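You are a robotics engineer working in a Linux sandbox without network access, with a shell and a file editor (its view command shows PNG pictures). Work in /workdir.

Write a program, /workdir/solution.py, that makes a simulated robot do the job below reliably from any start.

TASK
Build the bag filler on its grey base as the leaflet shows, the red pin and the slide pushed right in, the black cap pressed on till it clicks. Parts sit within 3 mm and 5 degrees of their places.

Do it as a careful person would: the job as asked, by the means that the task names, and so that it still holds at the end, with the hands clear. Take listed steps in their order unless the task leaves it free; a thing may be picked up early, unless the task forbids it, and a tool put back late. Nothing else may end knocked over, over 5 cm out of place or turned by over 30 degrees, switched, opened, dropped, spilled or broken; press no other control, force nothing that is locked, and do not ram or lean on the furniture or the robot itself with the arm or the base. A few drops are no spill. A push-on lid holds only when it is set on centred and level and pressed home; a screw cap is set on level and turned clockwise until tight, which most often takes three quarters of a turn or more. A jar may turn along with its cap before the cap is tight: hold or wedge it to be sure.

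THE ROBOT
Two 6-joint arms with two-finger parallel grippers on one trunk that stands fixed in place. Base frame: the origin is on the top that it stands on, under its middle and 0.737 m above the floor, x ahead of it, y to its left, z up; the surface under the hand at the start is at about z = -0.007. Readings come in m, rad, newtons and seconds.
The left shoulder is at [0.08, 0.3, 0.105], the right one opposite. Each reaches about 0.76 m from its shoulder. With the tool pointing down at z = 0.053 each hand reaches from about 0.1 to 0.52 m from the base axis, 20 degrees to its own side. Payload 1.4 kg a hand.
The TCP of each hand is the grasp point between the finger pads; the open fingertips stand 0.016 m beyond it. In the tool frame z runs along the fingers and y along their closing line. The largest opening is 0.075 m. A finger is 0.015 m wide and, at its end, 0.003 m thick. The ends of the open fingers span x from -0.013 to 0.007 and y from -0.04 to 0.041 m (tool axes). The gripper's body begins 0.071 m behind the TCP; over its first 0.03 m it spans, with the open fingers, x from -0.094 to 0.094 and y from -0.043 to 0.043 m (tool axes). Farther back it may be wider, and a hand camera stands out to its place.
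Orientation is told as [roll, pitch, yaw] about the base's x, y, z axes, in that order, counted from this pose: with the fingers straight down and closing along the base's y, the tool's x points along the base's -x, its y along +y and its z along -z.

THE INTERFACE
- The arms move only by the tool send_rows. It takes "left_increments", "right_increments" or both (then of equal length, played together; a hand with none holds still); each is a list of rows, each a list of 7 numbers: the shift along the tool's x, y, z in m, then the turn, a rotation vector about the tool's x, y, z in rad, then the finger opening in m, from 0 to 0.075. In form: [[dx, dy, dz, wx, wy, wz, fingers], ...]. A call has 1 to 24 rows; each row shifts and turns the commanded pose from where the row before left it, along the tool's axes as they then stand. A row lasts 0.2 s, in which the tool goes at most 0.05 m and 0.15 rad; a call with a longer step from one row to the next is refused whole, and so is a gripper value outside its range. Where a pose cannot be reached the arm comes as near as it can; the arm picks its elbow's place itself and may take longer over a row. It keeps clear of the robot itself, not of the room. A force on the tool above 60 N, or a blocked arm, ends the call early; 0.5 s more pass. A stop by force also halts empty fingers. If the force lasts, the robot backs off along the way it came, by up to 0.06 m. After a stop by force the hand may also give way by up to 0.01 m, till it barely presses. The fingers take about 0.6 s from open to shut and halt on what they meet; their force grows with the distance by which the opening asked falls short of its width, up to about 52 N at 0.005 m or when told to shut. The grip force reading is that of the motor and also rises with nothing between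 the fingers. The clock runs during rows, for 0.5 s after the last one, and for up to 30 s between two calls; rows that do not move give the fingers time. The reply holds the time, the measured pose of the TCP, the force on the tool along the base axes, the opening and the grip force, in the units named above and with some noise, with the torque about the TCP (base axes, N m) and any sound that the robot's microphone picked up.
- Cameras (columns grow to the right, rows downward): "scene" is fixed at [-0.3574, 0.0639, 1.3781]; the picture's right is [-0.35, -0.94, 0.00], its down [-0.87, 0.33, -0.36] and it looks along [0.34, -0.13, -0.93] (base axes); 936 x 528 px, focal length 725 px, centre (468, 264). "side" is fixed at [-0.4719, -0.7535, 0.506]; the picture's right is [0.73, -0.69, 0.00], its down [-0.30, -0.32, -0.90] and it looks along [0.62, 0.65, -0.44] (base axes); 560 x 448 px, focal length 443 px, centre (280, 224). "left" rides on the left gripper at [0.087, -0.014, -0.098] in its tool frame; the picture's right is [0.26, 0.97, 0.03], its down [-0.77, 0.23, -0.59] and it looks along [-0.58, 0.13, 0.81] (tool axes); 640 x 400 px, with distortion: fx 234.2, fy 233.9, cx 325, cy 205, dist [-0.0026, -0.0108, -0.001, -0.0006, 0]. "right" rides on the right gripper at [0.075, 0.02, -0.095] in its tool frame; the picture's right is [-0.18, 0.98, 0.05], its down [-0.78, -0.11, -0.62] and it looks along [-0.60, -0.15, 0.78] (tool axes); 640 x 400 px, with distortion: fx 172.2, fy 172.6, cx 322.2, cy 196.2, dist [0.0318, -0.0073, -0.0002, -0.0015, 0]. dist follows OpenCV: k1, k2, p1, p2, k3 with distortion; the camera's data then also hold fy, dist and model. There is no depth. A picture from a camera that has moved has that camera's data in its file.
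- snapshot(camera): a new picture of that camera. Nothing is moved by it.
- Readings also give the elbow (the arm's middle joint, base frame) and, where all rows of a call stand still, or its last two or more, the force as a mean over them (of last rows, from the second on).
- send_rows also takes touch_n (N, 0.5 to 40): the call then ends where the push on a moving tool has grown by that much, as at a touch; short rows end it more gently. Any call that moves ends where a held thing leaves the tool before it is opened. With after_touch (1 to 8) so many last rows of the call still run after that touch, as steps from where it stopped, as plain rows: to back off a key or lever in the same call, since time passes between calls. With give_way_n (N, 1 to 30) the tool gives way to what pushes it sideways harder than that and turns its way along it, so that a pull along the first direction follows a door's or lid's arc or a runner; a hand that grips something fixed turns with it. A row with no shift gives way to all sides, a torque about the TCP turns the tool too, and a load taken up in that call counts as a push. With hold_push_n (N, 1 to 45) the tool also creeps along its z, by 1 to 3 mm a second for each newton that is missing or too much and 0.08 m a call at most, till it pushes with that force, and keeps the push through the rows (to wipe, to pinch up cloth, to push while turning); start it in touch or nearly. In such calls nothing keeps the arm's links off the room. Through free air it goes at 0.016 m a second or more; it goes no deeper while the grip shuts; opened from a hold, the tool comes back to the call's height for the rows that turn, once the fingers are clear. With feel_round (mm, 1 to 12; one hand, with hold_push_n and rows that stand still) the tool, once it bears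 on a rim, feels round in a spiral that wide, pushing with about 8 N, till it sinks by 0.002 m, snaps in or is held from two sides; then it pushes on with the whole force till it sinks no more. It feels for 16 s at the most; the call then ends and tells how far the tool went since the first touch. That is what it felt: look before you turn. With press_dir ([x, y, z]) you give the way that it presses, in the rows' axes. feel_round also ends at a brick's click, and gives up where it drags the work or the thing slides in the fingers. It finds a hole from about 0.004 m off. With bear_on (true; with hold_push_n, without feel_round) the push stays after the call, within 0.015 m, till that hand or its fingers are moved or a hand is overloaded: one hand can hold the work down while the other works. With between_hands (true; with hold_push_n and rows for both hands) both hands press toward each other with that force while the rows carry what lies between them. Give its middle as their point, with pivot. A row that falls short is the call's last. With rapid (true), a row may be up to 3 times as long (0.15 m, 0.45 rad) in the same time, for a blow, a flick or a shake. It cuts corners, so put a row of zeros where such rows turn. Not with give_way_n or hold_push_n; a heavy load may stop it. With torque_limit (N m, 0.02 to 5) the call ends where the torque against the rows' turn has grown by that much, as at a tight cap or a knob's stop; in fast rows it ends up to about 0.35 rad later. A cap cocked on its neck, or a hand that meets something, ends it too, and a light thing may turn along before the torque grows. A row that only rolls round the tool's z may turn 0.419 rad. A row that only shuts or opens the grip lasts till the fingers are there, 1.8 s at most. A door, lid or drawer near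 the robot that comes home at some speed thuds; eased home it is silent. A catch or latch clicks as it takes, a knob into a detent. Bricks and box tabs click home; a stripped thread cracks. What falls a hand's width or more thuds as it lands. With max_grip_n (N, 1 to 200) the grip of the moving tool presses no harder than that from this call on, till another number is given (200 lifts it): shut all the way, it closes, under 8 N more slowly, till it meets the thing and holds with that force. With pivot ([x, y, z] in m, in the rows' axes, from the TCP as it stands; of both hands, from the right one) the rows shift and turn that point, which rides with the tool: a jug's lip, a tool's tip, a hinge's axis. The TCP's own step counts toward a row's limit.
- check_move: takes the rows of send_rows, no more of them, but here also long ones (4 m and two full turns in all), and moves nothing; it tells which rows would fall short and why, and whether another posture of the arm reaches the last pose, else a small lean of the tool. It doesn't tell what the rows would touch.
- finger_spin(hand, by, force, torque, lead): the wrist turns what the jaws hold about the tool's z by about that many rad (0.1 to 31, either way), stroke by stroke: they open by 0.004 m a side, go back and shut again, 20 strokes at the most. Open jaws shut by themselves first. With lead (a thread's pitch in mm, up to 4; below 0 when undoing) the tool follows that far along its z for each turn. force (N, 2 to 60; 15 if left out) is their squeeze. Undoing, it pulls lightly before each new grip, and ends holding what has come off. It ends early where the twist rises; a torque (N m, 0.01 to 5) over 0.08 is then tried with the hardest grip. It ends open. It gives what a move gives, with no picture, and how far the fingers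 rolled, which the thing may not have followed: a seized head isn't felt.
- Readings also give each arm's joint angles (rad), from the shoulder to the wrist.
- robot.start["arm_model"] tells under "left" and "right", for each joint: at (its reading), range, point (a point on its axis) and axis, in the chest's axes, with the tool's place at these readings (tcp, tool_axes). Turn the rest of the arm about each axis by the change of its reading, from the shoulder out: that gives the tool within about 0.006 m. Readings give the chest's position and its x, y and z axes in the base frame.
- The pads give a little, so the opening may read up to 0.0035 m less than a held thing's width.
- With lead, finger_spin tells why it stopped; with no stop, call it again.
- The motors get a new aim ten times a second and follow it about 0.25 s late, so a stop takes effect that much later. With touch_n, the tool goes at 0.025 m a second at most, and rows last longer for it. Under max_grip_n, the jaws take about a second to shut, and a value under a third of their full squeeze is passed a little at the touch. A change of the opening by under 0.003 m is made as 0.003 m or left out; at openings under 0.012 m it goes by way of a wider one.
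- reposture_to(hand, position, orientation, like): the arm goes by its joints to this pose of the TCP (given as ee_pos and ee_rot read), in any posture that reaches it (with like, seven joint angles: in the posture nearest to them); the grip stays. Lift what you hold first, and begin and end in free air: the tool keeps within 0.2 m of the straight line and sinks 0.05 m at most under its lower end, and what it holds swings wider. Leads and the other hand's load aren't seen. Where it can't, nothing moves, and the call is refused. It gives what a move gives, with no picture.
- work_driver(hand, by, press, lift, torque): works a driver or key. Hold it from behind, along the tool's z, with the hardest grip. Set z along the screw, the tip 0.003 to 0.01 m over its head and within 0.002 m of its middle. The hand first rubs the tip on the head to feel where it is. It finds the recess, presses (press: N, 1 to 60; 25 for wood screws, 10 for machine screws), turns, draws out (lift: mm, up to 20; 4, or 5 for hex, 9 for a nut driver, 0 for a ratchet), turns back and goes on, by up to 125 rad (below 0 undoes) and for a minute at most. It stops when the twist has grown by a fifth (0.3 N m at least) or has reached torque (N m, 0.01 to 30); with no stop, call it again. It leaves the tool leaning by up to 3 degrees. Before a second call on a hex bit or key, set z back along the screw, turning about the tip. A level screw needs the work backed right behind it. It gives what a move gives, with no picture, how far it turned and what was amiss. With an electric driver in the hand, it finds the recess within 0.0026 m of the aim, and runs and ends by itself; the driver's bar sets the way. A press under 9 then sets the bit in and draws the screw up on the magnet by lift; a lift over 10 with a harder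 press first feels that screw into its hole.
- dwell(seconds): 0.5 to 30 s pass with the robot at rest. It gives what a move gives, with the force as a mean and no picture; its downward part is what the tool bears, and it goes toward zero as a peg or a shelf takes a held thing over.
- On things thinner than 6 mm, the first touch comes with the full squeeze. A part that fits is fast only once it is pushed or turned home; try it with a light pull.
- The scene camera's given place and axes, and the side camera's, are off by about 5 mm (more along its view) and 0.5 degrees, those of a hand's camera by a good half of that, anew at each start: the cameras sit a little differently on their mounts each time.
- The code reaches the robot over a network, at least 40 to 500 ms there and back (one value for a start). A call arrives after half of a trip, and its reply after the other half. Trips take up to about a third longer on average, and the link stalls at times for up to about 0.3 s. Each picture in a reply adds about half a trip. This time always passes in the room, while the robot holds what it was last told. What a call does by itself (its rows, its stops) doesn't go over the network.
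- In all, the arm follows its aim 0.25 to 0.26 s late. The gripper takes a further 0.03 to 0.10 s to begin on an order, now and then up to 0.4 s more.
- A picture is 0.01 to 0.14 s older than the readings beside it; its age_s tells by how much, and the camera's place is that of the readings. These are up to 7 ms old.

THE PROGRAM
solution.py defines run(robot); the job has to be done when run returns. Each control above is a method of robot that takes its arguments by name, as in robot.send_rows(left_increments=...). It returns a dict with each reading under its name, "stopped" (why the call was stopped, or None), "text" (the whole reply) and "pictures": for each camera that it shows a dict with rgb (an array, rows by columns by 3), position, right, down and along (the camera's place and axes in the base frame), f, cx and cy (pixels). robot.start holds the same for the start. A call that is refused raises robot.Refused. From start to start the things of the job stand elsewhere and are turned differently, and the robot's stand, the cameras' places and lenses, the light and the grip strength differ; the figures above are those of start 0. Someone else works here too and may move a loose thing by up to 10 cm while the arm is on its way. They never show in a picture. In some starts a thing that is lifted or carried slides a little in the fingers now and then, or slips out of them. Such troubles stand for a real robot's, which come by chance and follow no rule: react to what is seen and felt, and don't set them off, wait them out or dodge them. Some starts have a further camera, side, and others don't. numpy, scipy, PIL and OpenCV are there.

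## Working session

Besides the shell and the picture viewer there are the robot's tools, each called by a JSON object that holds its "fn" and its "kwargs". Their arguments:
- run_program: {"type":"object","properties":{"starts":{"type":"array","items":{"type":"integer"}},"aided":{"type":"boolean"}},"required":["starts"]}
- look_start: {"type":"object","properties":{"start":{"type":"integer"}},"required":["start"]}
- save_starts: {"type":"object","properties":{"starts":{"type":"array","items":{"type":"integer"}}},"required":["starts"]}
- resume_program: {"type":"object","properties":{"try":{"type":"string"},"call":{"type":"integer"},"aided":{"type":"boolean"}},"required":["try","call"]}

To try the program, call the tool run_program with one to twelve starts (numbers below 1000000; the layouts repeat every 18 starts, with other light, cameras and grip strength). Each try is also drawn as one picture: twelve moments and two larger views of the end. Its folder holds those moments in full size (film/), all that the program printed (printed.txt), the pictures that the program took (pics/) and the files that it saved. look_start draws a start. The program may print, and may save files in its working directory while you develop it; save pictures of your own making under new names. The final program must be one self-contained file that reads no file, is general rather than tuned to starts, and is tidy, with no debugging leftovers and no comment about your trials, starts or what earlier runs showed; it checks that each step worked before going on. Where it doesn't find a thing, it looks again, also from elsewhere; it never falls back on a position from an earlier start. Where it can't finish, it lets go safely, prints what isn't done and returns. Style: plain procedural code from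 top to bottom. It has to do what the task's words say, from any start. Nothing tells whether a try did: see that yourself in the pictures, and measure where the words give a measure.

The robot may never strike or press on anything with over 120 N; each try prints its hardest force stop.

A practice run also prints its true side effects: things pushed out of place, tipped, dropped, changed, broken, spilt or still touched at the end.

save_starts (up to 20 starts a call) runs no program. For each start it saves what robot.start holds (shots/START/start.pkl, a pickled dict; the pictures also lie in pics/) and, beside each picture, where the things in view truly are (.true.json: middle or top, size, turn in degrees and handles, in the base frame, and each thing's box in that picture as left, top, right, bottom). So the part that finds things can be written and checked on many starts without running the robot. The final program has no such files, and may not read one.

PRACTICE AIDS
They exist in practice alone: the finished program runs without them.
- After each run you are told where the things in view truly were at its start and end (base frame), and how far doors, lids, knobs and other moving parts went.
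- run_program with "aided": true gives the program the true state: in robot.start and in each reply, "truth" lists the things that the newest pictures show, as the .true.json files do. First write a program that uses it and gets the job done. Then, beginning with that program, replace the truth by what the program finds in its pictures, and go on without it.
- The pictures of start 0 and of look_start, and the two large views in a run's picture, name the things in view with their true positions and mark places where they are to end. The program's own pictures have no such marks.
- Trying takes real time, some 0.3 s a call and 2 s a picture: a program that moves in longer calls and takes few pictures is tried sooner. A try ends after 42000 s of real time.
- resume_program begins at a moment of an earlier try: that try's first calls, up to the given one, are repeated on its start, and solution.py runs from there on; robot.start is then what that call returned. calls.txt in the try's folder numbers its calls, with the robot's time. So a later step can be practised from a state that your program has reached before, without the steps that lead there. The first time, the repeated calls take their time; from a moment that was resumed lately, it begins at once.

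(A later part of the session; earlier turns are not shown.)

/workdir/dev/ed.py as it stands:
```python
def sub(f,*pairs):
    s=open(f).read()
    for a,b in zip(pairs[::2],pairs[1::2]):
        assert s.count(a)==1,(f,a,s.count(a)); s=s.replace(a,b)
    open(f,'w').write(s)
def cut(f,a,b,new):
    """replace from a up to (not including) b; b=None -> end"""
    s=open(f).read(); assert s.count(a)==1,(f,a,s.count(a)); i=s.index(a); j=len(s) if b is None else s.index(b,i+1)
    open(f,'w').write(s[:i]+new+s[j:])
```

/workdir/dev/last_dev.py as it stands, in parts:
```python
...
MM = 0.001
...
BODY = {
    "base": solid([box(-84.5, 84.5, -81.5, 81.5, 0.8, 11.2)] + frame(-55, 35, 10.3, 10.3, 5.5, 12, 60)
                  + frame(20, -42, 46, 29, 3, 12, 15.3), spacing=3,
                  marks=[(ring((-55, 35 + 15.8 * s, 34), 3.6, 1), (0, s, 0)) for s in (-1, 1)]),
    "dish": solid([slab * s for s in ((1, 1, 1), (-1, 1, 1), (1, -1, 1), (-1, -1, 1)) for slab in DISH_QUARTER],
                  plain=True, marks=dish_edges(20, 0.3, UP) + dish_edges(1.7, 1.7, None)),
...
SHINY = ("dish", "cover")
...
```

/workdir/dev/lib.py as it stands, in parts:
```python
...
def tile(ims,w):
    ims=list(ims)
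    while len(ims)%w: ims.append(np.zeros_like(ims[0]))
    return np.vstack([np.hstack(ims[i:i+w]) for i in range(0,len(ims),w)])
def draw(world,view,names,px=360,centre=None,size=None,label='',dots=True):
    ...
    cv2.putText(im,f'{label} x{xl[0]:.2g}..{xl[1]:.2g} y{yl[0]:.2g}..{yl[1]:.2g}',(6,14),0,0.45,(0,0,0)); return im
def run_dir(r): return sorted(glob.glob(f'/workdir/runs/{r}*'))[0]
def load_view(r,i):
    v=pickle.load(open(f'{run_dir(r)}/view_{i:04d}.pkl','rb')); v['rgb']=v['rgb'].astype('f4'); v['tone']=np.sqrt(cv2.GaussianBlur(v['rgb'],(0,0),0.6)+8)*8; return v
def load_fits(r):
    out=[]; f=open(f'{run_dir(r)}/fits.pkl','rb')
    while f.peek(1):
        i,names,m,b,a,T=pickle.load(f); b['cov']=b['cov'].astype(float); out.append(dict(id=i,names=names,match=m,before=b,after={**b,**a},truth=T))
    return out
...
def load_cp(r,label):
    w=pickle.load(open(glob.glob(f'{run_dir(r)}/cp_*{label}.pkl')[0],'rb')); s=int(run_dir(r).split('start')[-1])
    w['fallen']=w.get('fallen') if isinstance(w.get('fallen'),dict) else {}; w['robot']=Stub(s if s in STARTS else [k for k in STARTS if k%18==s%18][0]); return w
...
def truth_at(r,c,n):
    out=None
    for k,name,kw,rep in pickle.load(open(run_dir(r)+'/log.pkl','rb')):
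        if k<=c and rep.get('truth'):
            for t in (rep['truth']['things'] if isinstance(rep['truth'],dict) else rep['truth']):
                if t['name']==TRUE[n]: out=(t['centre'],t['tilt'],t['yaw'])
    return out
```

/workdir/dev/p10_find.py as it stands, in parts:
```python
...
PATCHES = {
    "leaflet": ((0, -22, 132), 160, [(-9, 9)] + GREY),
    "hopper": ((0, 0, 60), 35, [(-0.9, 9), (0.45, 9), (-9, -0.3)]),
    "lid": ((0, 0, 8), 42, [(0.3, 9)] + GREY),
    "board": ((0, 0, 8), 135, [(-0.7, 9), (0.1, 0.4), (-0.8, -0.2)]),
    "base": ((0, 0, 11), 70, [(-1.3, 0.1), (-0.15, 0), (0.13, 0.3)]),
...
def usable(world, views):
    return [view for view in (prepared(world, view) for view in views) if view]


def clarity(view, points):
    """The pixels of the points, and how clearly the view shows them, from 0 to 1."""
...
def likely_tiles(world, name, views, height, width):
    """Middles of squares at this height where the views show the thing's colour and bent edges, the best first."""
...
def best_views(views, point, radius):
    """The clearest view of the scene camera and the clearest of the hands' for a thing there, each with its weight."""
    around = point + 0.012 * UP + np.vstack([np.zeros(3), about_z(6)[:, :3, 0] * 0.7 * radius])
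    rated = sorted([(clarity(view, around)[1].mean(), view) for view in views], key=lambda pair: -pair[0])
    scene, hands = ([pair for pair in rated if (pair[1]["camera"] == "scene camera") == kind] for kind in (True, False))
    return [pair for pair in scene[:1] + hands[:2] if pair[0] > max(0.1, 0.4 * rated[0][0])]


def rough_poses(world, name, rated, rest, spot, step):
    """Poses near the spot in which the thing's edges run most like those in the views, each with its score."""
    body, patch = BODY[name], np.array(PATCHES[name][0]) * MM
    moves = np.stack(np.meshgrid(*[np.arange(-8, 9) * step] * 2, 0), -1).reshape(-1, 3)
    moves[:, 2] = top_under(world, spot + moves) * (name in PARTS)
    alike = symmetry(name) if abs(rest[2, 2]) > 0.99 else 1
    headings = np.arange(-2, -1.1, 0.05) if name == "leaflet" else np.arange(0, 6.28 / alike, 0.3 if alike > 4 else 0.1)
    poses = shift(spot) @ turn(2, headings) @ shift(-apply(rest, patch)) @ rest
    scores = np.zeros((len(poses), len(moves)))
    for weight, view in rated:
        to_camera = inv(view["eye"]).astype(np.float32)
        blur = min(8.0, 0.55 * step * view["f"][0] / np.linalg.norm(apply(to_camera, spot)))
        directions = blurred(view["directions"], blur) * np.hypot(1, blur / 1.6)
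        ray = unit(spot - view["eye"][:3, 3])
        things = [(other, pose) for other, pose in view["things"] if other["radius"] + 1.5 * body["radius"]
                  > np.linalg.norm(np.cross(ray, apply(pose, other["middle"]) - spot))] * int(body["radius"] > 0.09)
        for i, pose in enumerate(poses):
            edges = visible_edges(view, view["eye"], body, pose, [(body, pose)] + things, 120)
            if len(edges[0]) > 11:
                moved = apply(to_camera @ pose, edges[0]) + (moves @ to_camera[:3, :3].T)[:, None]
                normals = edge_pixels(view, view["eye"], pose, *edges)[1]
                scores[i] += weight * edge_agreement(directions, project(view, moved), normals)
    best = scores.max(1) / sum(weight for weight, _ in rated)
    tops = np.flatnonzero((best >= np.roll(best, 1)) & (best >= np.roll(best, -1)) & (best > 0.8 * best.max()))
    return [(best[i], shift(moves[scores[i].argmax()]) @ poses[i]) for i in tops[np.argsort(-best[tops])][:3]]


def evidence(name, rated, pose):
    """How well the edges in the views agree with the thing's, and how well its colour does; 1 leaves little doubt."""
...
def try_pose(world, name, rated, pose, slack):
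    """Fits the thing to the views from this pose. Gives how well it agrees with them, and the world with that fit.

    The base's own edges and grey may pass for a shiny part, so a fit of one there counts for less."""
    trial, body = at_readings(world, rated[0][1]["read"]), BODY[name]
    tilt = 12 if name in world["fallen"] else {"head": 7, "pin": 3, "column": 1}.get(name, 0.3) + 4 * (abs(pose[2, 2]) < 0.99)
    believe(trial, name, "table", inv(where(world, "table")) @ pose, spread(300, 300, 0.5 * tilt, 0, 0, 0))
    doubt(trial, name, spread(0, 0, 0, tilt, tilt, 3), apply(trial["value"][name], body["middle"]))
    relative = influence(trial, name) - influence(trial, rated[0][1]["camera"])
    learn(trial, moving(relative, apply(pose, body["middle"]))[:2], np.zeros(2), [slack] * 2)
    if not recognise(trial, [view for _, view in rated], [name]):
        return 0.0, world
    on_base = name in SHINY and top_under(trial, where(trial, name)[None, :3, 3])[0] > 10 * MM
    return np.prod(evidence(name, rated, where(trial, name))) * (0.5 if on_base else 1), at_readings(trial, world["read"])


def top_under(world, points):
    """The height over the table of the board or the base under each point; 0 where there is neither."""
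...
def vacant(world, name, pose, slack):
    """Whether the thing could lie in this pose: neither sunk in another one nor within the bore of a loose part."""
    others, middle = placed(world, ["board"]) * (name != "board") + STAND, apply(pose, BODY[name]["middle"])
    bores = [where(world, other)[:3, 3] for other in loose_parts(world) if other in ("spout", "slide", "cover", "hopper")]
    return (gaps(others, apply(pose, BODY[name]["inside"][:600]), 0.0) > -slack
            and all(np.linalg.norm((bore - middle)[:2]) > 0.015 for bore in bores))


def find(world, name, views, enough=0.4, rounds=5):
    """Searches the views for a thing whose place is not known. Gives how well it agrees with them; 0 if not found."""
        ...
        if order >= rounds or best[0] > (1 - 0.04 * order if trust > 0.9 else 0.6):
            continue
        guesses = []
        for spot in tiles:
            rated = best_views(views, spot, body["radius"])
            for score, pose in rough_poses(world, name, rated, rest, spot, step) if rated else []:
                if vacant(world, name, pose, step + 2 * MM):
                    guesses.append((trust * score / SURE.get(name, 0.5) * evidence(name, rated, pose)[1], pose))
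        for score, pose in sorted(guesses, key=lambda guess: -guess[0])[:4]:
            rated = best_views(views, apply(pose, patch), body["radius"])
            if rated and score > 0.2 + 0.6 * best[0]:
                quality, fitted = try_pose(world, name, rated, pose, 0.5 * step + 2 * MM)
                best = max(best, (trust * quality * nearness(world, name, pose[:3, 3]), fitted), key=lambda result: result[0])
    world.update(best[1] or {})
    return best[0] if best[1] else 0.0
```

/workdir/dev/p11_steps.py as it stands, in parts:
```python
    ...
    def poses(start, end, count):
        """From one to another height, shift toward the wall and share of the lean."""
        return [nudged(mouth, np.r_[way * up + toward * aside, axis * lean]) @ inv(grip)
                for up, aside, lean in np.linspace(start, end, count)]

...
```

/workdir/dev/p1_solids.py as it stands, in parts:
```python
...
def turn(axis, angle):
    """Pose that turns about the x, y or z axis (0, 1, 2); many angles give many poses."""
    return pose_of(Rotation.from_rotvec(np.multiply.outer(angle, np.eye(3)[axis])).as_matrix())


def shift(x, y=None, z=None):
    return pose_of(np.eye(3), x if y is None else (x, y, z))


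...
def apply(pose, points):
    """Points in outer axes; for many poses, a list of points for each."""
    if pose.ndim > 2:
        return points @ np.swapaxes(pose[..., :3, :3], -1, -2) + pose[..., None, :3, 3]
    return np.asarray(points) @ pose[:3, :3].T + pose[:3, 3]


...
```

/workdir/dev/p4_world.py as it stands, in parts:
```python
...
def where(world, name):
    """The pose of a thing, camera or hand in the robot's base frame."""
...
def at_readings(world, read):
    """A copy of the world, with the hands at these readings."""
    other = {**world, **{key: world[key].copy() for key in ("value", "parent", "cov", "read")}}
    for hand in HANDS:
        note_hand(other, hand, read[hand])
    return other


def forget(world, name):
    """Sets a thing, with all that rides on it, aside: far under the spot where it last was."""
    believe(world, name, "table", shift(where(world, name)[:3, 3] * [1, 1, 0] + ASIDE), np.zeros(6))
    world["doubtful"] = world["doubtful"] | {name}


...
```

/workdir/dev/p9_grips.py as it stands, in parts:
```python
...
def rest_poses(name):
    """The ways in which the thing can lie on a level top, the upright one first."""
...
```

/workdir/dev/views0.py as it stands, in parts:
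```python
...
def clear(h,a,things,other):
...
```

View /workdir/v/a.png

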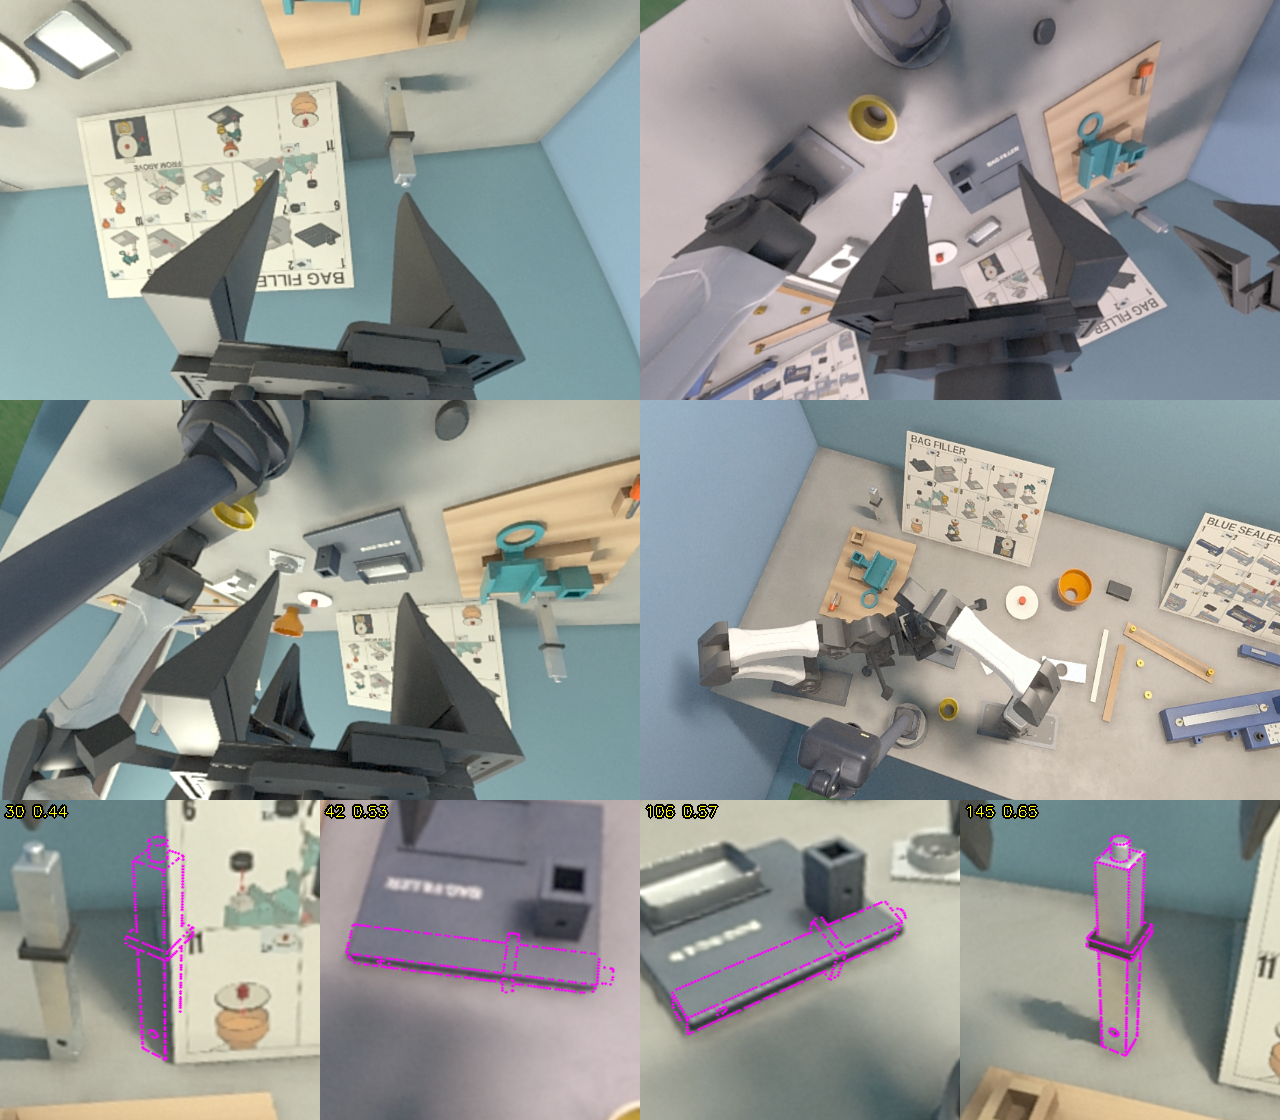

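```bash
cd /workdir/dev; export OMP_NUM_THREADS=1 OPENBLAS_NUM_THREADS=1; cat > t.py <<'E'
from lib import *
r='041_start221'
F=load_fits(r); f=[f for f in F if f['id']==30][-1]
w={**load_cp(r,'dish'),**f['before']}; w.pop('wall'); forget(w,'column')
ids=[int(p[-8:-4]) for p in sorted(glob.glob(run_dir(r)+'/view_*')) if int(p[-8:-4])<=31]
V=[load_view(r,i) for i in ids]; views=usable(w,V); print([ (v['id'],v['camera'][0]) for v in views])
T=truth_at(r,31,'column'); print(T); print(where(w,'leaflet'))
name='column'; body=BODY[name]; patch=np.array(PATCHES[name][0])*MM; step=np.clip(body["radius"] / 14, 2.5 * MM, 0.01); print(step)
rest=rest_poses(name)[0]
tiles=likely_tiles(w,name,views,apply(rest,patch)[2],16*step); print(len(tiles)); 
for i,t in enumerate(tiles[:40]):
    if np.linalg.norm(t[:2]-T[0][:2])<.12:
        rated=best_views(views,t,body['radius']); print(i,t,[(round(a,2),v['id']) for a,v in rated])
        for s,p in rough_poses(w,name,rated,rest,t,step): print('    ',round(s,2),p[:3,3]*1e3,vacant(w,name,p,step+2*MM),evidence(name,rated,p))
p=shift(.5615,.2193,where(w,'table')[2,3])@turn(2,np.radians(T[2]))
rated=best_views(views,apply(p,patch),body['radius']); print([(round(a,2),v['id']) for a,v in rated],evidence(name,rated,p),vacant(w,name,p,step+2*MM)); print(try_pose(w,name,rated,p,.005)[0])
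for v in views: print(v['id'],evidence(name,[(1,v)],p))
E
python3 t.py; cat p5_fit.py
```

```text
[(1, 's'), (5, 'l'), (7, 'r'), (8, 's'), (10, 'l'), (12, 'r'), (13, 's'), (15, 'l'), (18, 's'), (20, 'l'), (22, 'r'), (23, 's'), (25, 'l'), (27, 'r'), (28, 's'), (30, 'l'), (31, 's')]
([0.564, 0.217, 0.078], 0, 73.0)
[[-0.08  1.   -0.01  0.62]
 [-1.   -0.08 -0.01 -0.07]
 [-0.01  0.01  1.   -0.01]
 [ 0.    0.    0.    1.  ]]
0.0060844398397276725
44
0 [0.58 0.19 0.1 ] [(np.float64(0.74), 1), (np.float64(1.0), 30), (np.float64(0.76), 10)]
     0.38 [559.77 152.11  -8.83] True (np.float64(0.44578582785134746), 1.0)
5 [0.49 0.29 0.1 ] [(np.float64(0.88), 18), (np.float64(1.0), 5), (np.float64(1.0), 20)]
     0.1 [444.16 328.56  -8.83] True (np.float64(-0.1234083332911671), np.float64(0.41491328584251413))
     0.09 [450.25 243.38  -0.83] True (np.float64(-0.2714124229536632), np.float64(0.5843241567817352))
     0.08 [438.08 328.56  -8.83] True (np.float64(-0.1306254416977857), np.float64(0.4132684037111564))
8 [0.49 0.19 0.1 ] [(np.float64(0.92), 1), (np.float64(1.0), 10), (np.float64(1.0), 30)]
     0.34 [535.43 158.2   -8.83] True (np.float64(0.27711953702406167), np.float64(0.7661130640780214))
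19 [0.58 0.29 0.1 ] [(np.float64(0.83), 8), (np.float64(1.0), 30), (np.float64(0.95), 5)]
     0.09 [596.28 243.38  -8.83] True (np.float64(0.0633877905505612), np.float64(0.8473614680128073))
[(np.float64(0.87), 1), (np.float64(1.0), 30), (np.float64(0.92), 10)] (np.float64(0.8877954043784071), 1.0) True
0.9051960005795012
1 (np.float64(0.570906924410521), 1.0)
5 (np.float64(0.717198690577883), np.float64(0.9771126359751181))
7 (np.float64(0.7176778142787449), np.float64(0.9578889868567646))
8 (np.float64(0.5964420127295659), 1.0)
10 (np.float64(0.7122757526420875), 1.0)
12 (np.float64(0.0), np.float64(0.4))
13 (np.float64(0.6025502279515578), 1.0)
15 (np.float64(0.0), np.float64(0.4))
18 (np.float64(0.5963142066162495), 1.0)
20 (np.float64(0.6113634656612554), 1.0)
22 (np.float64(0.42120732396275434), np.float64(0.8822478715652673))
23 (np.float64(0.5698644162485361), np.float64(0.9741013800660329))
25 (np.float64(0.637607203804271), 1.0)
27 (np.float64(0.5155951953674153), 1.0)
28 (np.float64(0.5778160197345238), 1.0)
30 (np.float64(0.7533721261336386), 1.0)
31 (np.float64(0.0), np.float64(0.4))
# ---------------------------------------------------------------- fitting known shapes to a picture

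def blockers(world, view):
    """Everything that may hide a thing from this camera, as (body, pose)."""
    things = placed(world) + STAND
    for hand in HANDS:
        things += gripper(where(world, hand), world["opening"][hand])
        links = arm_links(world, hand) + [(CAMERA, where(world, hand + " camera"))]
        things += links[:2] if view["camera"] == hand + " camera" else links
    return things


def visible_edges(view, camera, body, pose, things, most=400):
    """The body's edge points and tangents, in its own frame, that the camera sees past the things."""
    points, tangents, outward = all_edges(body, apply(inv(pose), camera[:3, 3]))
    pixels = project(view, apply(inv(camera) @ pose, points))
    seen = in_picture(view, pixels)
    seen[seen] = unhidden(camera[:3, 3], apply(pose, points[seen] + 0.25 * MM * outward[seen]), things)
    keep = np.flatnonzero(seen)[np.sort(np.unique(pixels[seen] // 1.5, axis=0, return_index=True)[1])]
    keep = keep[::len(keep) // most + 1]
    return points[keep], tangents[keep]


def edge_pixels(view, camera, pose, points, tangents):
    """Pixels and normals of edge points, and how far a small motion of the body shifts each along its normal."""
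    outer = apply(pose, points)
    pixels = project(view, apply(inv(camera), outer))
    rates = (project(view, apply(inv(camera), outer[:, None] + 1e-5 * np.eye(3))) - pixels[:, None]) / 1e-5
    normals = unit(np.einsum("nk,nkj->nj", tangents @ pose[:3, :3].T, rates))[:, ::-1] * [1, -1]
    across = np.einsum("nkj,nj->nk", rates, normals)
    return pixels, normals, np.hstack([across, np.cross(outer, across)])


def nearest_edges(view, pixels, normals, width):
    """The offset of the best edge near each point, and a weight from 0 to 1."""
    offsets, strength = edge_offsets(view, pixels, normals, int(2.5 * width) + 1)
    weights = strength * np.exp(-0.5 * (offsets / width) ** 2)
    best = np.arange(len(pixels)), weights.argmax(1)
    return offsets[best], weights[best]


def edge_directions(tone, blur):
    """A picture of the edges' directions as doubled angles, of length near 1 on a clear edge."""
    tone = blurred(tone, 0.7)
    dx, dy = cv2.Sobel(tone, -1, 1, 0) / 8, cv2.Sobel(tone, -1, 0, 1) / 8
    xx, xy, yy = (dx * dx).sum(2), (dx * dy).sum(2), (dy * dy).sum(2)
    return blurred(np.dstack([xx - yy, 2 * xy]) / (xx + yy + 5)[..., None], blur)


def edge_agreement(directions, pixels, normals):
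    """How well the picture's edges run along the given ones, for each set of pixels."""
    found = cv2.remap(directions, pixels.astype(np.float32), None, cv2.INTER_NEAREST)
    doubled = np.stack([normals[:, 0] ** 2 - normals[:, 1] ** 2, 2 * normals[:, 0] * normals[:, 1]], -1)
    return found.reshape(len(found), -1) @ doubled.ravel().astype(np.float32) / len(normals)


def first_guesses(world, view, pieces, count):
    """Tries the pieces, as one rigid whole, all over the range that the filter allows; gives the best steps."""
    camera = where(world, view["camera"])
    outer = np.vstack([apply(where(world, name) @ offset, points) for name, offset, points, _ in pieces])
    found = [edge_pixels(view, camera, where(world, name) @ offset, *edges) for name, offset, *edges in pieces]
    some = slice(None, None, len(outer) // 160 + 1)
    outer, normals, rows = outer[some], np.vstack([f[1] for f in found])[some], np.vstack([f[2] for f in found])[some]
    relative = influence(world, pieces[0][0]) - influence(world, view["camera"])
    variances, modes = np.linalg.eigh(relative @ world["cov"] @ relative.T)
    modes = modes * np.sqrt(np.maximum(variances, 1e-14))
    sizes, mix = np.linalg.eigh((rows @ modes).T @ (rows @ modes) / len(rows))
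    modes, sizes = modes @ mix, np.sqrt(np.maximum(sizes, 1e-9))
    spacing = 1.3
    while np.prod(2 * np.floor(3.3 * sizes / spacing) + 1) > 40000:
        spacing *= 1.1
    grid = np.stack(np.meshgrid(*[np.arange(-(3.3 * s // spacing), 3.3 * s // spacing + 1) * spacing / s
                                  for s in sizes]), -1).reshape(-1, 6)
    grid = grid[np.linalg.norm(grid, axis=1) < 3.5]
    twists, directions, scores = grid @ modes.T, edge_directions(view["tone"], 0.55 * spacing), -0.004 * (grid ** 2).sum(1)
    for some in batches(len(grid), 500):
        moved = outer + twists[some, None, :3] + np.cross(twists[some, None, 3:], outer)
        scores[some] += edge_agreement(directions, project(view, apply(inv(camera), moved).astype(np.float32)), normals)
    to_step = world["cov"] @ relative.T @ np.linalg.pinv(relative @ world["cov"] @ relative.T, 1e-10)
    steps = []
    while len(steps) < count and np.isfinite(scores.max()):
        steps.append(to_step @ twists[scores.argmax()])
        scores[np.linalg.norm((grid - grid[scores.argmax()]) * sizes, axis=1) < max(2.5, 1.5 * spacing)] = -np.inf
    return steps, spacing


def settle_fit(world, view, pieces, step, widths):
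    """Draws the pieces' edges onto the picture's. Gives the step, what it tells, and each piece's edge weights."""
    for width in widths:
        trial = corrected(world, step)
        camera, on_camera = where(trial, view["camera"]), influence(trial, view["camera"])
        information, pull, matches = 0, 0, []
        for name, offset, points, tangents in pieces:
            pixels, normals, rows = edge_pixels(view, camera, where(trial, name) @ offset, points, tangents)
            offsets, weights = nearest_edges(view, pixels, normals, width)
            matches.append(weights)
            weighted = rows.T * weights * min(1.0, 40 / len(points)) / 0.5 ** 2
            relative = influence(trial, name) - on_camera
            information = information + relative.T @ (weighted @ rows) @ relative
            pull = pull + relative.T @ (weighted @ offsets)
        after = np.linalg.solve(np.eye(len(step)) + world["cov"] @ information, world["cov"])
        step = after @ (pull + information @ step)
    return step, (after + after.T) / 2, matches


def edge_pieces(world, view, shapes):
    """The visible edges of shapes given as (name of what carries it, offset from that, body)."""
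    camera, things = where(world, view["camera"]), blockers(world, view)
    pieces = [(name, offset, *visible_edges(view, camera, body, where(world, name) @ offset, things))
              for name, offset, body in shapes]
    return [piece for piece in pieces if len(piece[2]) >= 12]


def match_of(weights):
    """The mean weight of the edges, drawn toward that of a chance fit where they are few."""
    return np.concatenate(weights + [np.full(15, 0.35)]).mean()


def fit(world, view, shapes):
    """Fits the shapes to the picture. Gives how well their edges match, from 0 to 1, and the world with that fit."""
    pieces = edge_pieces(world, view, shapes)
    if not pieces:
        return 0.0, world
    steps, spacing = first_guesses(world, view, pieces, 4)
    inverse, tried = np.linalg.pinv(world["cov"], 1e-11, hermitian=True), []
    for step in steps:
        pieces = edge_pieces(corrected(world, step), view, shapes)
        if pieces:
            step, _, matches = settle_fit(world, view, pieces, step, [1.3 * spacing, spacing, 1.3, 1.0, 1.0])
            tried.append((match_of(matches) - 0.004 * step @ inverse @ step, step))
    step = max(tried, key=lambda t: t[0])[1] if tried else steps[0]
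    pieces = edge_pieces(corrected(world, step), view, shapes)
    if not pieces:
        return 0.0, world
    step, cov, matches = settle_fit(world, view, pieces, step, [1.0] * 4)
    return match_of(matches), {**corrected(world, step), "cov": cov}


def shapes_of(names):
    return [(name, np.eye(4), BODY[name]) for name in names]


def fit_fingers(world, view, hand):
    """Finds how the hand's camera sits, from the fingers that it sees."""
    shapes = [(hand, shift(0, side * world["opening"][hand] / 2, 0), FINGER[side]) for side in FINGER]
    match, fitted = fit(world, view, shapes)
    if match > 0.55:
        world.update(fitted)
    return match
```

```bash
cd /workdir/dev; cat t_find.py; grep -n "SHINY" p*.py; cat p8_look.py | sed -n 1,45p; for d in ../runs/03[4-9]* ../runs/041*; do [ -f $d/log.txt ] && echo $d $(grep -m1 "checkpoint dish" $d/log.txt | cut -d' ' -f1) $(grep "find column" $d/log.txt | head -5 | cut -d' ' -f5); done; df -h /workdir | tail -1
```

```text
import lib
from lib import *
def errs(w,n,T):
    t=T.get(n)
    if not t: return None
    p=where(w,n); d=(apply(p,BODY[n]['middle'])-t['centre'])*1e3; k=360/symmetry(n); ax=p[:3,0]
    return np.linalg.norm(d),((np.degrees(np.arctan2(ax[1],ax[0]))-t['yaw']+k/2)%k-k/2 if k>20 and t['tilt']<45 else 0),np.degrees(np.arccos(np.clip(p[2,2],-1,1)))-t['tilt']
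good=lambda e: e is None or (e[0]<38 and abs(e[1])<10 and abs(e[2])<10)
TR=[]; _t=lib.try_pose; _r=lib.rough_poses; K=[0]
def tp(w,n,r,p,s):
    q,f=_t(w,n,r,p,s)
    if q: e=errs(f,n,CUR); TR.append((q,good(e),f'{q:.2f}(#{K[0]} v{len(r)}{"~" if e and e[0]<30 and not good(e) else ""})'))
    return q,f
def rp(*a): K[0]+=1; return _r(*a)
lib.try_pose=tp; lib.rough_poses=rp
def one(s):
    global CUR
    out=[]; r,V,T=load_survey(s); CUR=T; w=new_world(r)
    for h in HANDS: fit_fingers(w,{**view_of(r.start['pictures'][h]),'camera':h+' camera'},h)
    def go(n,views,tag,**k):
        TR.clear(); K[0]=0; t=time.time(); ok=find(w,n,views,**k); e=errs(w,n,T) if ok else None
        out.append((n+tag,s,time.time()-t,'miss' if not ok else 'ok' if good(e) else f'WRONG{np.round(e)}',*[max([x for x in TR if x[1]==g],default=(0,0,'-')) for g in (True,False)]))
    half=[i for i,v in enumerate(V) if v['camera'][0]=='s'][3]+1
    for k,(a,b,names) in enumerate(((0,half,'board leaflet'),(half,99,'board leaflet base hopper lid spout slide head cover dish column cap pin'))):
        for n in ('hopper','spout','lid','head','base'):
            if not known(w,n): go(n,V[:b],'/s'+str(k),enough=.8,rounds=1)
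        for v in V[a:b]:
            if v['camera'][0]!='s': recognise(w,[v],[n for n in BODY if known(w,n)])
        for n in names.split():
            if not known(w,n): go(n,V[:b],'' if k else '/s',enough=.45 if k else .9)
    pickle.dump({k:v for k,v in w.items() if k!='robot'},open(f'/tmp/b{s}.pkl','wb'))
    return out
def report(R):
    for n in dict.fromkeys(r[0] for r in R):
        A=[r for r in R if r[0]==n]; print(f'{n:9} t{np.mean([r[2] for r in A]):.0f} true',' '.join(f'{r[4][0]*100:.0f}' for r in A),'| false',' '.join(f'{r[5][0]*100:.0f}'+'~'*('~' in r[5][2]) for r in A))
        for r in A:
            if r[3]!='ok' and (r[3]!='miss' or '/s' not in n): print('      ',r[1],r[3],r[4][2],r[5][2])
if __name__=='__main__':
    from multiprocessing import Pool
    cv2.setNumThreads(1); S=list(map(int,sys.argv[1:])) or [0,1,2,4,5,24,7,8,9,10,11,13,15,17]; print(S)
    with Pool(2) as p: report(sum(p.map(one,S,1),[]))
p10_find.py:182:    on_base = name in SHINY and top_under(trial, where(trial, name)[None, :3, 3])[0] > 10 * MM
p8_look.py:3:SHINY = ("dish", "cover")
p8_look.py:31:    results, enough = [], 0.43 if names[0] in SHINY else 0.48
p8_look.py:38:        seen = max(matches) >= enough and not (names[0] in SHINY and sunk(fitted, names[0]))
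# ---------------------------------------------------------------- looking

SHINY = ("dish", "cover")


def see(world, camera):
    view = {**view_of(world["robot"].snapshot(camera=camera)["pictures"][camera]), "camera": camera + " camera"}
    if camera in HANDS:
        note_hand(world, camera, view["pose"] @ inv(world["mount"][camera]))
    return {**view, "read": dict(world["read"])}


def unsure(world, name, slack, moved=np.zeros(3), about=None):
    """A copy of the world in which the thing has moved so far along its parent's axes, give or take the slack."""
    changed = at_readings(world, world["read"])
    changed["value"][name] = shift(moved) @ world["value"][name]
    doubt(changed, name, slack, about)
    return changed


def sunk(world, name):
    """Whether the part seems to lie deep in the base or the table; other edges must then have passed for its own."""
    ground = [(BODY["base"], where(world, "base")), (TABLE, where(world, "table") @ shift(0, 0, -4 * MM))]
    return gaps(ground, apply(where(world, name), BODY[name]["inside"]), 0.0) < -4.5 * MM


def recognise(world, views, names, others=()):
    """Corrects the beliefs by the pictures if they show these things about where they should be. Tells whether.

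    The others are worlds in which something has moved; one of them wins where it fits clearly better."""
    results, enough = [], 0.43 if names[0] in SHINY else 0.48
    for fitted in [world, *others]:
        matches = []
        for view in views:
            match, after = fit(at_readings(fitted, view["read"]), view, shapes_of(names))
            matches.append(max(match, 0.3))
            fitted = after if match >= enough - 0.07 else fitted
        seen = max(matches) >= enough and not (names[0] in SHINY and sunk(fitted, names[0]))
        results.append((seen, sum(matches) - 0.05 * bool(results), fitted))
    seen, _, fitted = max(results, key=lambda result: result[:2])
    if seen:
        world.update(at_readings(fitted, world["read"]))
    return seen


../runs/034_start40
../runs/035_start41
../runs/036_start45 0.77
../runs/036_start48 [40] 0.84
../runs/036_start49 [40] 0.92
../runs/036_start50 [42] 0.63
../runs/036_start51 [40] 0.97
../runs/036_start52 [42] 0.80
../runs/036_start53 [40] 1.06
../runs/036_start54 [40] 0.85 0.47 0.00 0.00 0.00
../runs/036_start60 [40] 0.69
../runs/039_start207 [40] 0.85
../runs/039_start209 [42] 0.67
../runs/039_start210 [40] 0.72
../runs/039_start211 [40] 0.92
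../runs/039_start212 [46] 0.50 0.41 0.43 0.69 0.54
../runs/039_start213 [40] 0.93
../runs/039_start214 [42] 0.96
../runs/039_start215 [40] 1.16
../runs/039_start216 [50] 0.54 0.54 0.52 0.50 0.55
../runs/041_start209 [42] 0.67
../runs/041_start213 [40] 0.98
../runs/041_start215 [41] 1.11
../runs/041_start217 [40] 0.64
../runs/041_start218 [40] 0.94
../runs/041_start219 [40] 1.25
../runs/041_start220 [40] 0.70
../runs/041_start221 [52] 0.47 0.43 0.00 0.46 0.54
../runs/041_start223 [40] 1.19
/dev/vda        252G   19G   63G  23% /
```

```bash
cd /workdir/dev; export OMP_NUM_THREADS=1 OPENBLAS_NUM_THREADS=1; cat > t_refind.py <<'E'
"""t_refind.py 'runs glob,..' names,..: repeats the survey's search on the saved pictures"""
import lib
from lib import *
TR=[]; _t=lib.try_pose; CUR={}
def off(w,n): return np.linalg.norm(apply(where(w,n),BODY[n]['middle'])-CUR['t'][0])*1e3
def tp(w,n,r,p,s):
    q,f=_t(w,n,r,p,s)
    if q: TR.append((q,off(f,n),abs(p[2,2])<.9,where(f,n)[:2,3]))
    return q,f
lib.try_pose=tp
SEQ=("base", "hopper", "spout", "head", "lid", "slide", "cover", "dish", "column", "cap", "pin")
def setup(r,n):
    f=[f for f in load_fits(r) if f['id'] and f['id']>28][0]
    w={**load_cp(r,'dish'),**f['before']}; w.pop('wall',0); w=at_readings(w,w['read'])
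    for k in SEQ[SEQ.index(n):]: forget(w,k)
    V=[load_view(r,int(p[-8:-4])) for p in sorted(glob.glob(run_dir(r)+'/view_*')) if int(p[-8:-4])<=28]
    CUR['t']=truth_at(r,28,n); return w,V
def one(a):
    r,n=a; w,V=setup(r,n); TR.clear(); t=time.time(); q=find(w,n,V)
    g=[x for x in TR if x[1]<35]; b=[x for x in TR if x[1]>=35]; fm=lambda L:'-' if not L else (lambda x:f'{x[0]:.2f}{"L"*int(x[2])}({x[1]:.0f})')(max(L,key=lambda x:x[0]))
    return f'{r} {n} {"lying "*(CUR["t"][1]>45)}{time.time()-t:.0f}s q {q:.2f} {"MISS" if not q else "ok" if off(w,n)<35 else "WRONG"} true {fm(g)} false {fm(b)}'
if __name__=='__main__':
    from multiprocessing import Pool
    cv2.setNumThreads(1); R=[d.split('/')[-1] for g in sys.argv[1].split(',') for d in sorted(glob.glob('/workdir/runs/'+g)) if glob.glob(d+'/cp_*dish.pkl')]
    with Pool(2) as p: print('\n'.join(p.map(one,[(r,n) for n in sys.argv[2].split(',') for r in R],1)))
E
time python3 t_refind.py '036*,039*,041*21[789],041*22*' column
```

```text
036_start48 column 5s q 0.84 ok true 0.84(3) false -
036_start49 column 4s q 0.92 ok true 0.92(5) false -
036_start50 column 6s q 0.65 ok true 0.65(3) false 0.41(301)
036_start51 column 3s q 0.94 ok true 0.94(6) false -
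036_start52 column 6s q 0.84 ok true 0.84(4) false -
036_start53 column 2s q 1.07 ok true 1.07(5) false -
036_start54 column 5s q 0.81 ok true 0.81(3) false -
036_start60 column 4s q 0.70 ok true 0.70(3) false -
039_start207 column 5s q 0.88 ok true 0.88(6) false -
039_start209 column lying 8s q 0.70 ok true 0.93L(3) false 0.30(435)
039_start210 column 5s q 0.74 ok true 0.74(6) false 0.39(494)
039_start211 column 3s q 0.94 ok true 0.94(4) false -
039_start212 column 10s q 0.46 WRONG true 0.40(5) false 0.46(594)
039_start213 column 2s q 0.97 ok true 0.97(5) false -
039_start214 column 3s q 0.97 ok true 0.97(5) false -
039_start215 column 2s q 1.16 ok true 1.16(5) false -
039_start216 column 12s q 0.51 WRONG true 0.15(21) false 0.69L(284)
041_start217 column 6s q 0.62 ok true 0.62(7) false 0.10(591)
041_start218 column 3s q 0.93 ok true 0.93(2) false 0.47(307)
041_start219 column 2s q 1.22 ok true 1.22(3) false -
041_start220 column 5s q 0.70 ok true 0.70(8) false -
041_start221 column 13s q 0.43 WRONG true - false 0.57L(354)
041_start223 column 2s q 1.16 ok true 1.16(5) false -
real	1m4.287s
user	1m56.971s
sys	0m0.988s
```

```bash
cd /workdir/dev; export OMP_NUM_THREADS=1 OPENBLAS_NUM_THREADS=1; cat > t.py <<'E'
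from t_refind import *
ims=[]
for r in ('039_start212','039_start216','041_start217'):
    name='column'; w,V=setup(r,name); views=usable(w,V); T=CUR['t']; print(r,T)
    body=BODY[name]; patch=np.array(PATCHES[name][0])*MM; step=np.clip(body["radius"] / 14, 2.5 * MM, 0.01)
    good=[f for f in load_fits(r) if list(f['names'])==['column'] and f['match']>.6 and f['after']['parent']['column']=='table'][0]
    p=where(w,'table')@good['after']['value']['column']; print(p[:3,3])
    rest=rest_poses(name)[0]; tiles=likely_tiles(w,name,views,apply(rest,patch)[2],16*step)
    for i,t in enumerate(tiles):
        if np.abs(t[:2]-p[:2,3]).max()<.06:
            rated=best_views(views,t,body['radius']); print(' tile',i,len(tiles),t,[(round(float(a),2),v['id']) for a,v in rated])
            for s,q in rough_poses(w,name,rated,rest,t,step): print('    ',round(s,2),q[:3,3]*1e3,vacant(w,name,q,step+2*MM),np.array(evidence(name,rated,q)))
    rated=best_views(views,apply(p,patch),body['radius']); q,f=try_pose(w,name,rated,p,.005); print([(round(float(a),2),v['id']) for a,v in rated],np.array(evidence(name,rated,p)),q)
    print({v['id']:(round(float(evidence(name,[(1,v)],p)[0]),2),round(float(clarity(v,apply(p,patch)[None])[1][0]),2)) for v in views})
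    row=[draw({**f,'read':v['read']},v,[name],210,label=v['id'],dots=False) for _,v in rated]; row+=[row[0]*0]*(3-len(row))
    find(w,name,V); rated=best_views(views,apply(where(w,name),patch),body['radius'])
    row+=[draw({**w,'read':v['read']},v,[name],210,label=v['id']) for _,v in rated]; ims+=row+[row[0]*0]*(6-len(row))
cv2.imwrite('/workdir/v/a.png',tile(ims,6))
E
python3 t.py
```

```text
039_start212 ([0.457, 0.6, 0.078], 0, 94.0)
[0.23 0.1  0.01]
 tile 27 38 [0.19 0.1  0.1 ] [(0.63, 1), (1.0, 10), (1.0, 15)]
     0.09 [231.21 109.52   4.19] True [-0.02  0.47]
     0.09 [231.21 115.6    4.19] True [-0.05  0.44]
     0.08 [146.03 127.77  -7.81] True [-0.13  0.76]
 tile 32 38 [0.29 0.1  0.1 ] [(0.6, 1), (1.0, 10), (0.97, 15)]
     0.1 [243.38 115.6    4.19] True [-0.01  0.45]
     0.1 [243.38 115.6    4.19] True [-0.    0.44]
[(0.51, 1), (1.0, 10), (0.71, 5)] [0.47 1.  ] 0.0
{1: (0.38, 0.5), 5: (0.34, 1.0), 7: (0.0, 0.0), 8: (0.38, 0.5), 10: (0.36, 1.0), 12: (0.0, 0.0), 13: (0.43, 0.0), 15: (0.35, 1.0), 18: (0.0, 0.5), 20: (0.0, 0.0), 22: (0.12, 0.56), 23: (0.37, 0.5), 25: (0.0, 0.0), 27: (0.33, 0.55), 28: (0.39, 0.5)}
039_start216 ([0.049, 0.138, 0.077], 0, -128.0)
[ 0.05  0.14 -0.01]
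 tile 0 41 [0.1 0.1 0.1] [(0.91, 27), (0.86, 15)]
     0.29 [48.68 48.68 -8.03] True [0.12 1.  ]
     0.27 [48.68 48.68 -8.03] True [0.26 0.94]
     0.23 [48.68 54.76 -8.03] True [0.12 0.89]
 tile 1 41 [0.1  0.19 0.1 ] [(0.71, 1), (0.63, 27), (0.5, 22)]
     0.18 [ 54.76 146.03  -8.03] True [0.17 1.  ]
     0.17 [ 48.68 146.03  -8.03] True [0.28 1.  ]
     0.15 [ 48.68 152.11  -8.03] True [0.19 1.  ]
 tile 2 41 [-0.   0.1  0.1] [(0.57, 15), (0.5, 27)]
     0.25 [ 48.68 139.94  -8.03] True [0.24 1.  ]
     0.23 [ 48.68 139.94  -8.03] True [0.46 1.  ]
 tile 7 41 [0.   0.19 0.1 ] [(0.71, 1), (0.47, 27)]
     0.26 [ 42.59 158.2   -8.03] True [0.12 1.  ]
[(0.29, 1), (0.46, 27), (0.43, 15)] [0.73 1.  ] 0.629548396437512
{1: (0.0, 0.0), 5: (0.0, 0.0), 7: (0.0, 0.0), 8: (0.0, 0.0), 10: (0.0, 0.0), 12: (0.0, 0.0), 13: (0.0, 0.0), 15: (0.98, 0.0), 18: (0.0, 0.0), 20: (0.0, 0.0), 22: (0.31, 0.68), 23: (0.0, 0.0), 25: (0.0, 0.0), 27: (0.52, 0.78), 28: (0.0, 0.0)}
041_start217 ([0.325, 0.657, 0.075], 0, -163.0)
[ 0.33  0.66 -0.01]
 tile 1 44 [0.29 0.68 0.09] [(0.96, 1), (0.71, 20), (0.71, 25)]
     0.24 [328.56 663.2  -10.91] True [0.59 1.  ]
[(0.97, 1), (0.71, 25), (0.57, 5)] [0.63 1.  ] 0.595729185286888
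{1: (0.41, 0.95), 5: (0.55, 1.0), 7: (0.0, 0.0), 8: (0.44, 0.95), 10: (0.0, 0.0), 12: (0.0, 0.0), 13: (0.44, 0.95), 15: (0.0, 0.0), 18: (0.43, 0.95), 20: (0.53, 0.0), 22: (0.54, 0.21), 23: (0.57, 0.95), 25: (0.54, 1.0), 27: (0.09, 0.22), 28: (0.42, 0.95)}
```

View /workdir/v/a.png

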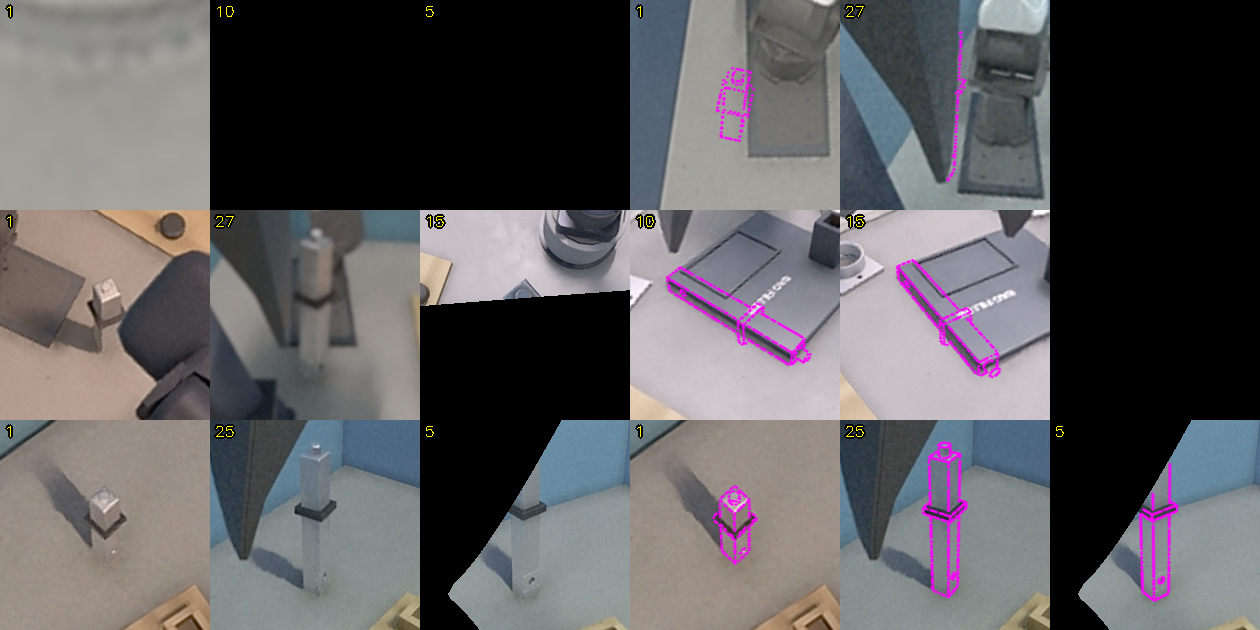

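```bash
cd /workdir/dev; export OMP_NUM_THREADS=1 OPENBLAS_NUM_THREADS=1; (time python3 t_refind.py '036*,039*,041*21[789],041*22*' base,slide,cover,dish,cap) > /tmp/before.txt 2>&1
python3 - <<'E'
from ed import *
sub('p10_find.py','''    best = scores.max(1) / sum(weight for weight, _ in rated)
    tops = np.flatnonzero((best >= np.roll(best, 1)) & (best >= np.roll(best, -1)) & (best > 0.8 * best.max()))
    return [(best[i], shift(moves[scores[i].argmax()]) @ poses[i]) for i in tops[np.argsort(-best[tops])][:3]]
''','''    elsewhere, found = np.linalg.norm(moves - moves[scores.max(0).argmax()], axis=1) > 5 * step, []
    for share, count in ((scores, 3), (scores * elsewhere, 1)):
        best = share.max(1) / sum(weight for weight, _ in rated)
        tops = np.flatnonzero((best >= np.roll(best, 1)) & (best >= np.roll(best, -1)) & (best > 0.8 * best.max()))
        found += [(best[i], shift(moves[share[i].argmax()]) @ poses[i]) for i in tops[np.argsort(-best[tops])][:count]]
    return found
''','''    on_base = name in SHINY and top_under(trial, where(trial, name)[None, :3, 3])[0] > 10 * MM
''','''    under = top_under(trial, apply(where(trial, name), body["inside"][:100]))
    on_base = name in (*SHINY, "column") and np.mean(under > 10 * MM) > 0.3
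''','may pass for a shiny part,','may pass for a metal part,','key=lambda guess: -guess[0])[:4]:','key=lambda guess: -guess[0])[:7]:')
E
time python3 t_refind.py '036*,039*,041*21[789],041*22*' column
```

```text
036_start48 column 6s q 0.84 ok true 0.84(3) false -
036_start49 column 5s q 0.92 ok true 0.92(5) false -
036_start50 column 7s q 0.65 ok true 0.65(3) false 0.41(301)
036_start51 column 4s q 0.94 ok true 0.94(6) false 0.26(50)
036_start52 column 7s q 0.84 ok true 0.84(4) false -
036_start53 column 2s q 1.07 ok true 1.07(5) false -
036_start54 column 6s q 0.81 ok true 0.81(3) false -
036_start60 column 5s q 0.70 ok true 0.70(3) false -
039_start207 column 5s q 0.88 ok true 0.88(6) false -
039_start209 column lying 10s q 0.70 ok true 0.93L(3) false 0.30(435)
039_start210 column 6s q 0.74 ok true 0.74(6) false 0.39(494)
039_start211 column 3s q 0.94 ok true 0.94(4) false -
039_start212 column 14s q 0.46 WRONG true 0.40(5) false 0.46(594)
039_start213 column 4s q 0.97 ok true 0.97(5) false -
039_start214 column 3s q 0.97 ok true 0.97(5) false -
039_start215 column 2s q 1.16 ok true 1.16(5) false -
039_start216 column 7s q 0.67 ok true 0.67(3) false 0.16(425)
041_start217 column 8s q 0.62 ok true 0.62(7) false 0.10(591)
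041_start218 column 4s q 0.93 ok true 0.93(2) false 0.47(307)
041_start219 column 2s q 1.22 ok true 1.22(3) false -
041_start220 column 7s q 0.72 ok true 0.72(9) false -
041_start221 column 6s q 0.84 ok true 0.84(5) false 0.39(73)
041_start223 column 3s q 1.16 ok true 1.16(5) false -
real	1m6.251s
user	2m7.451s
sys	0m0.737s
```

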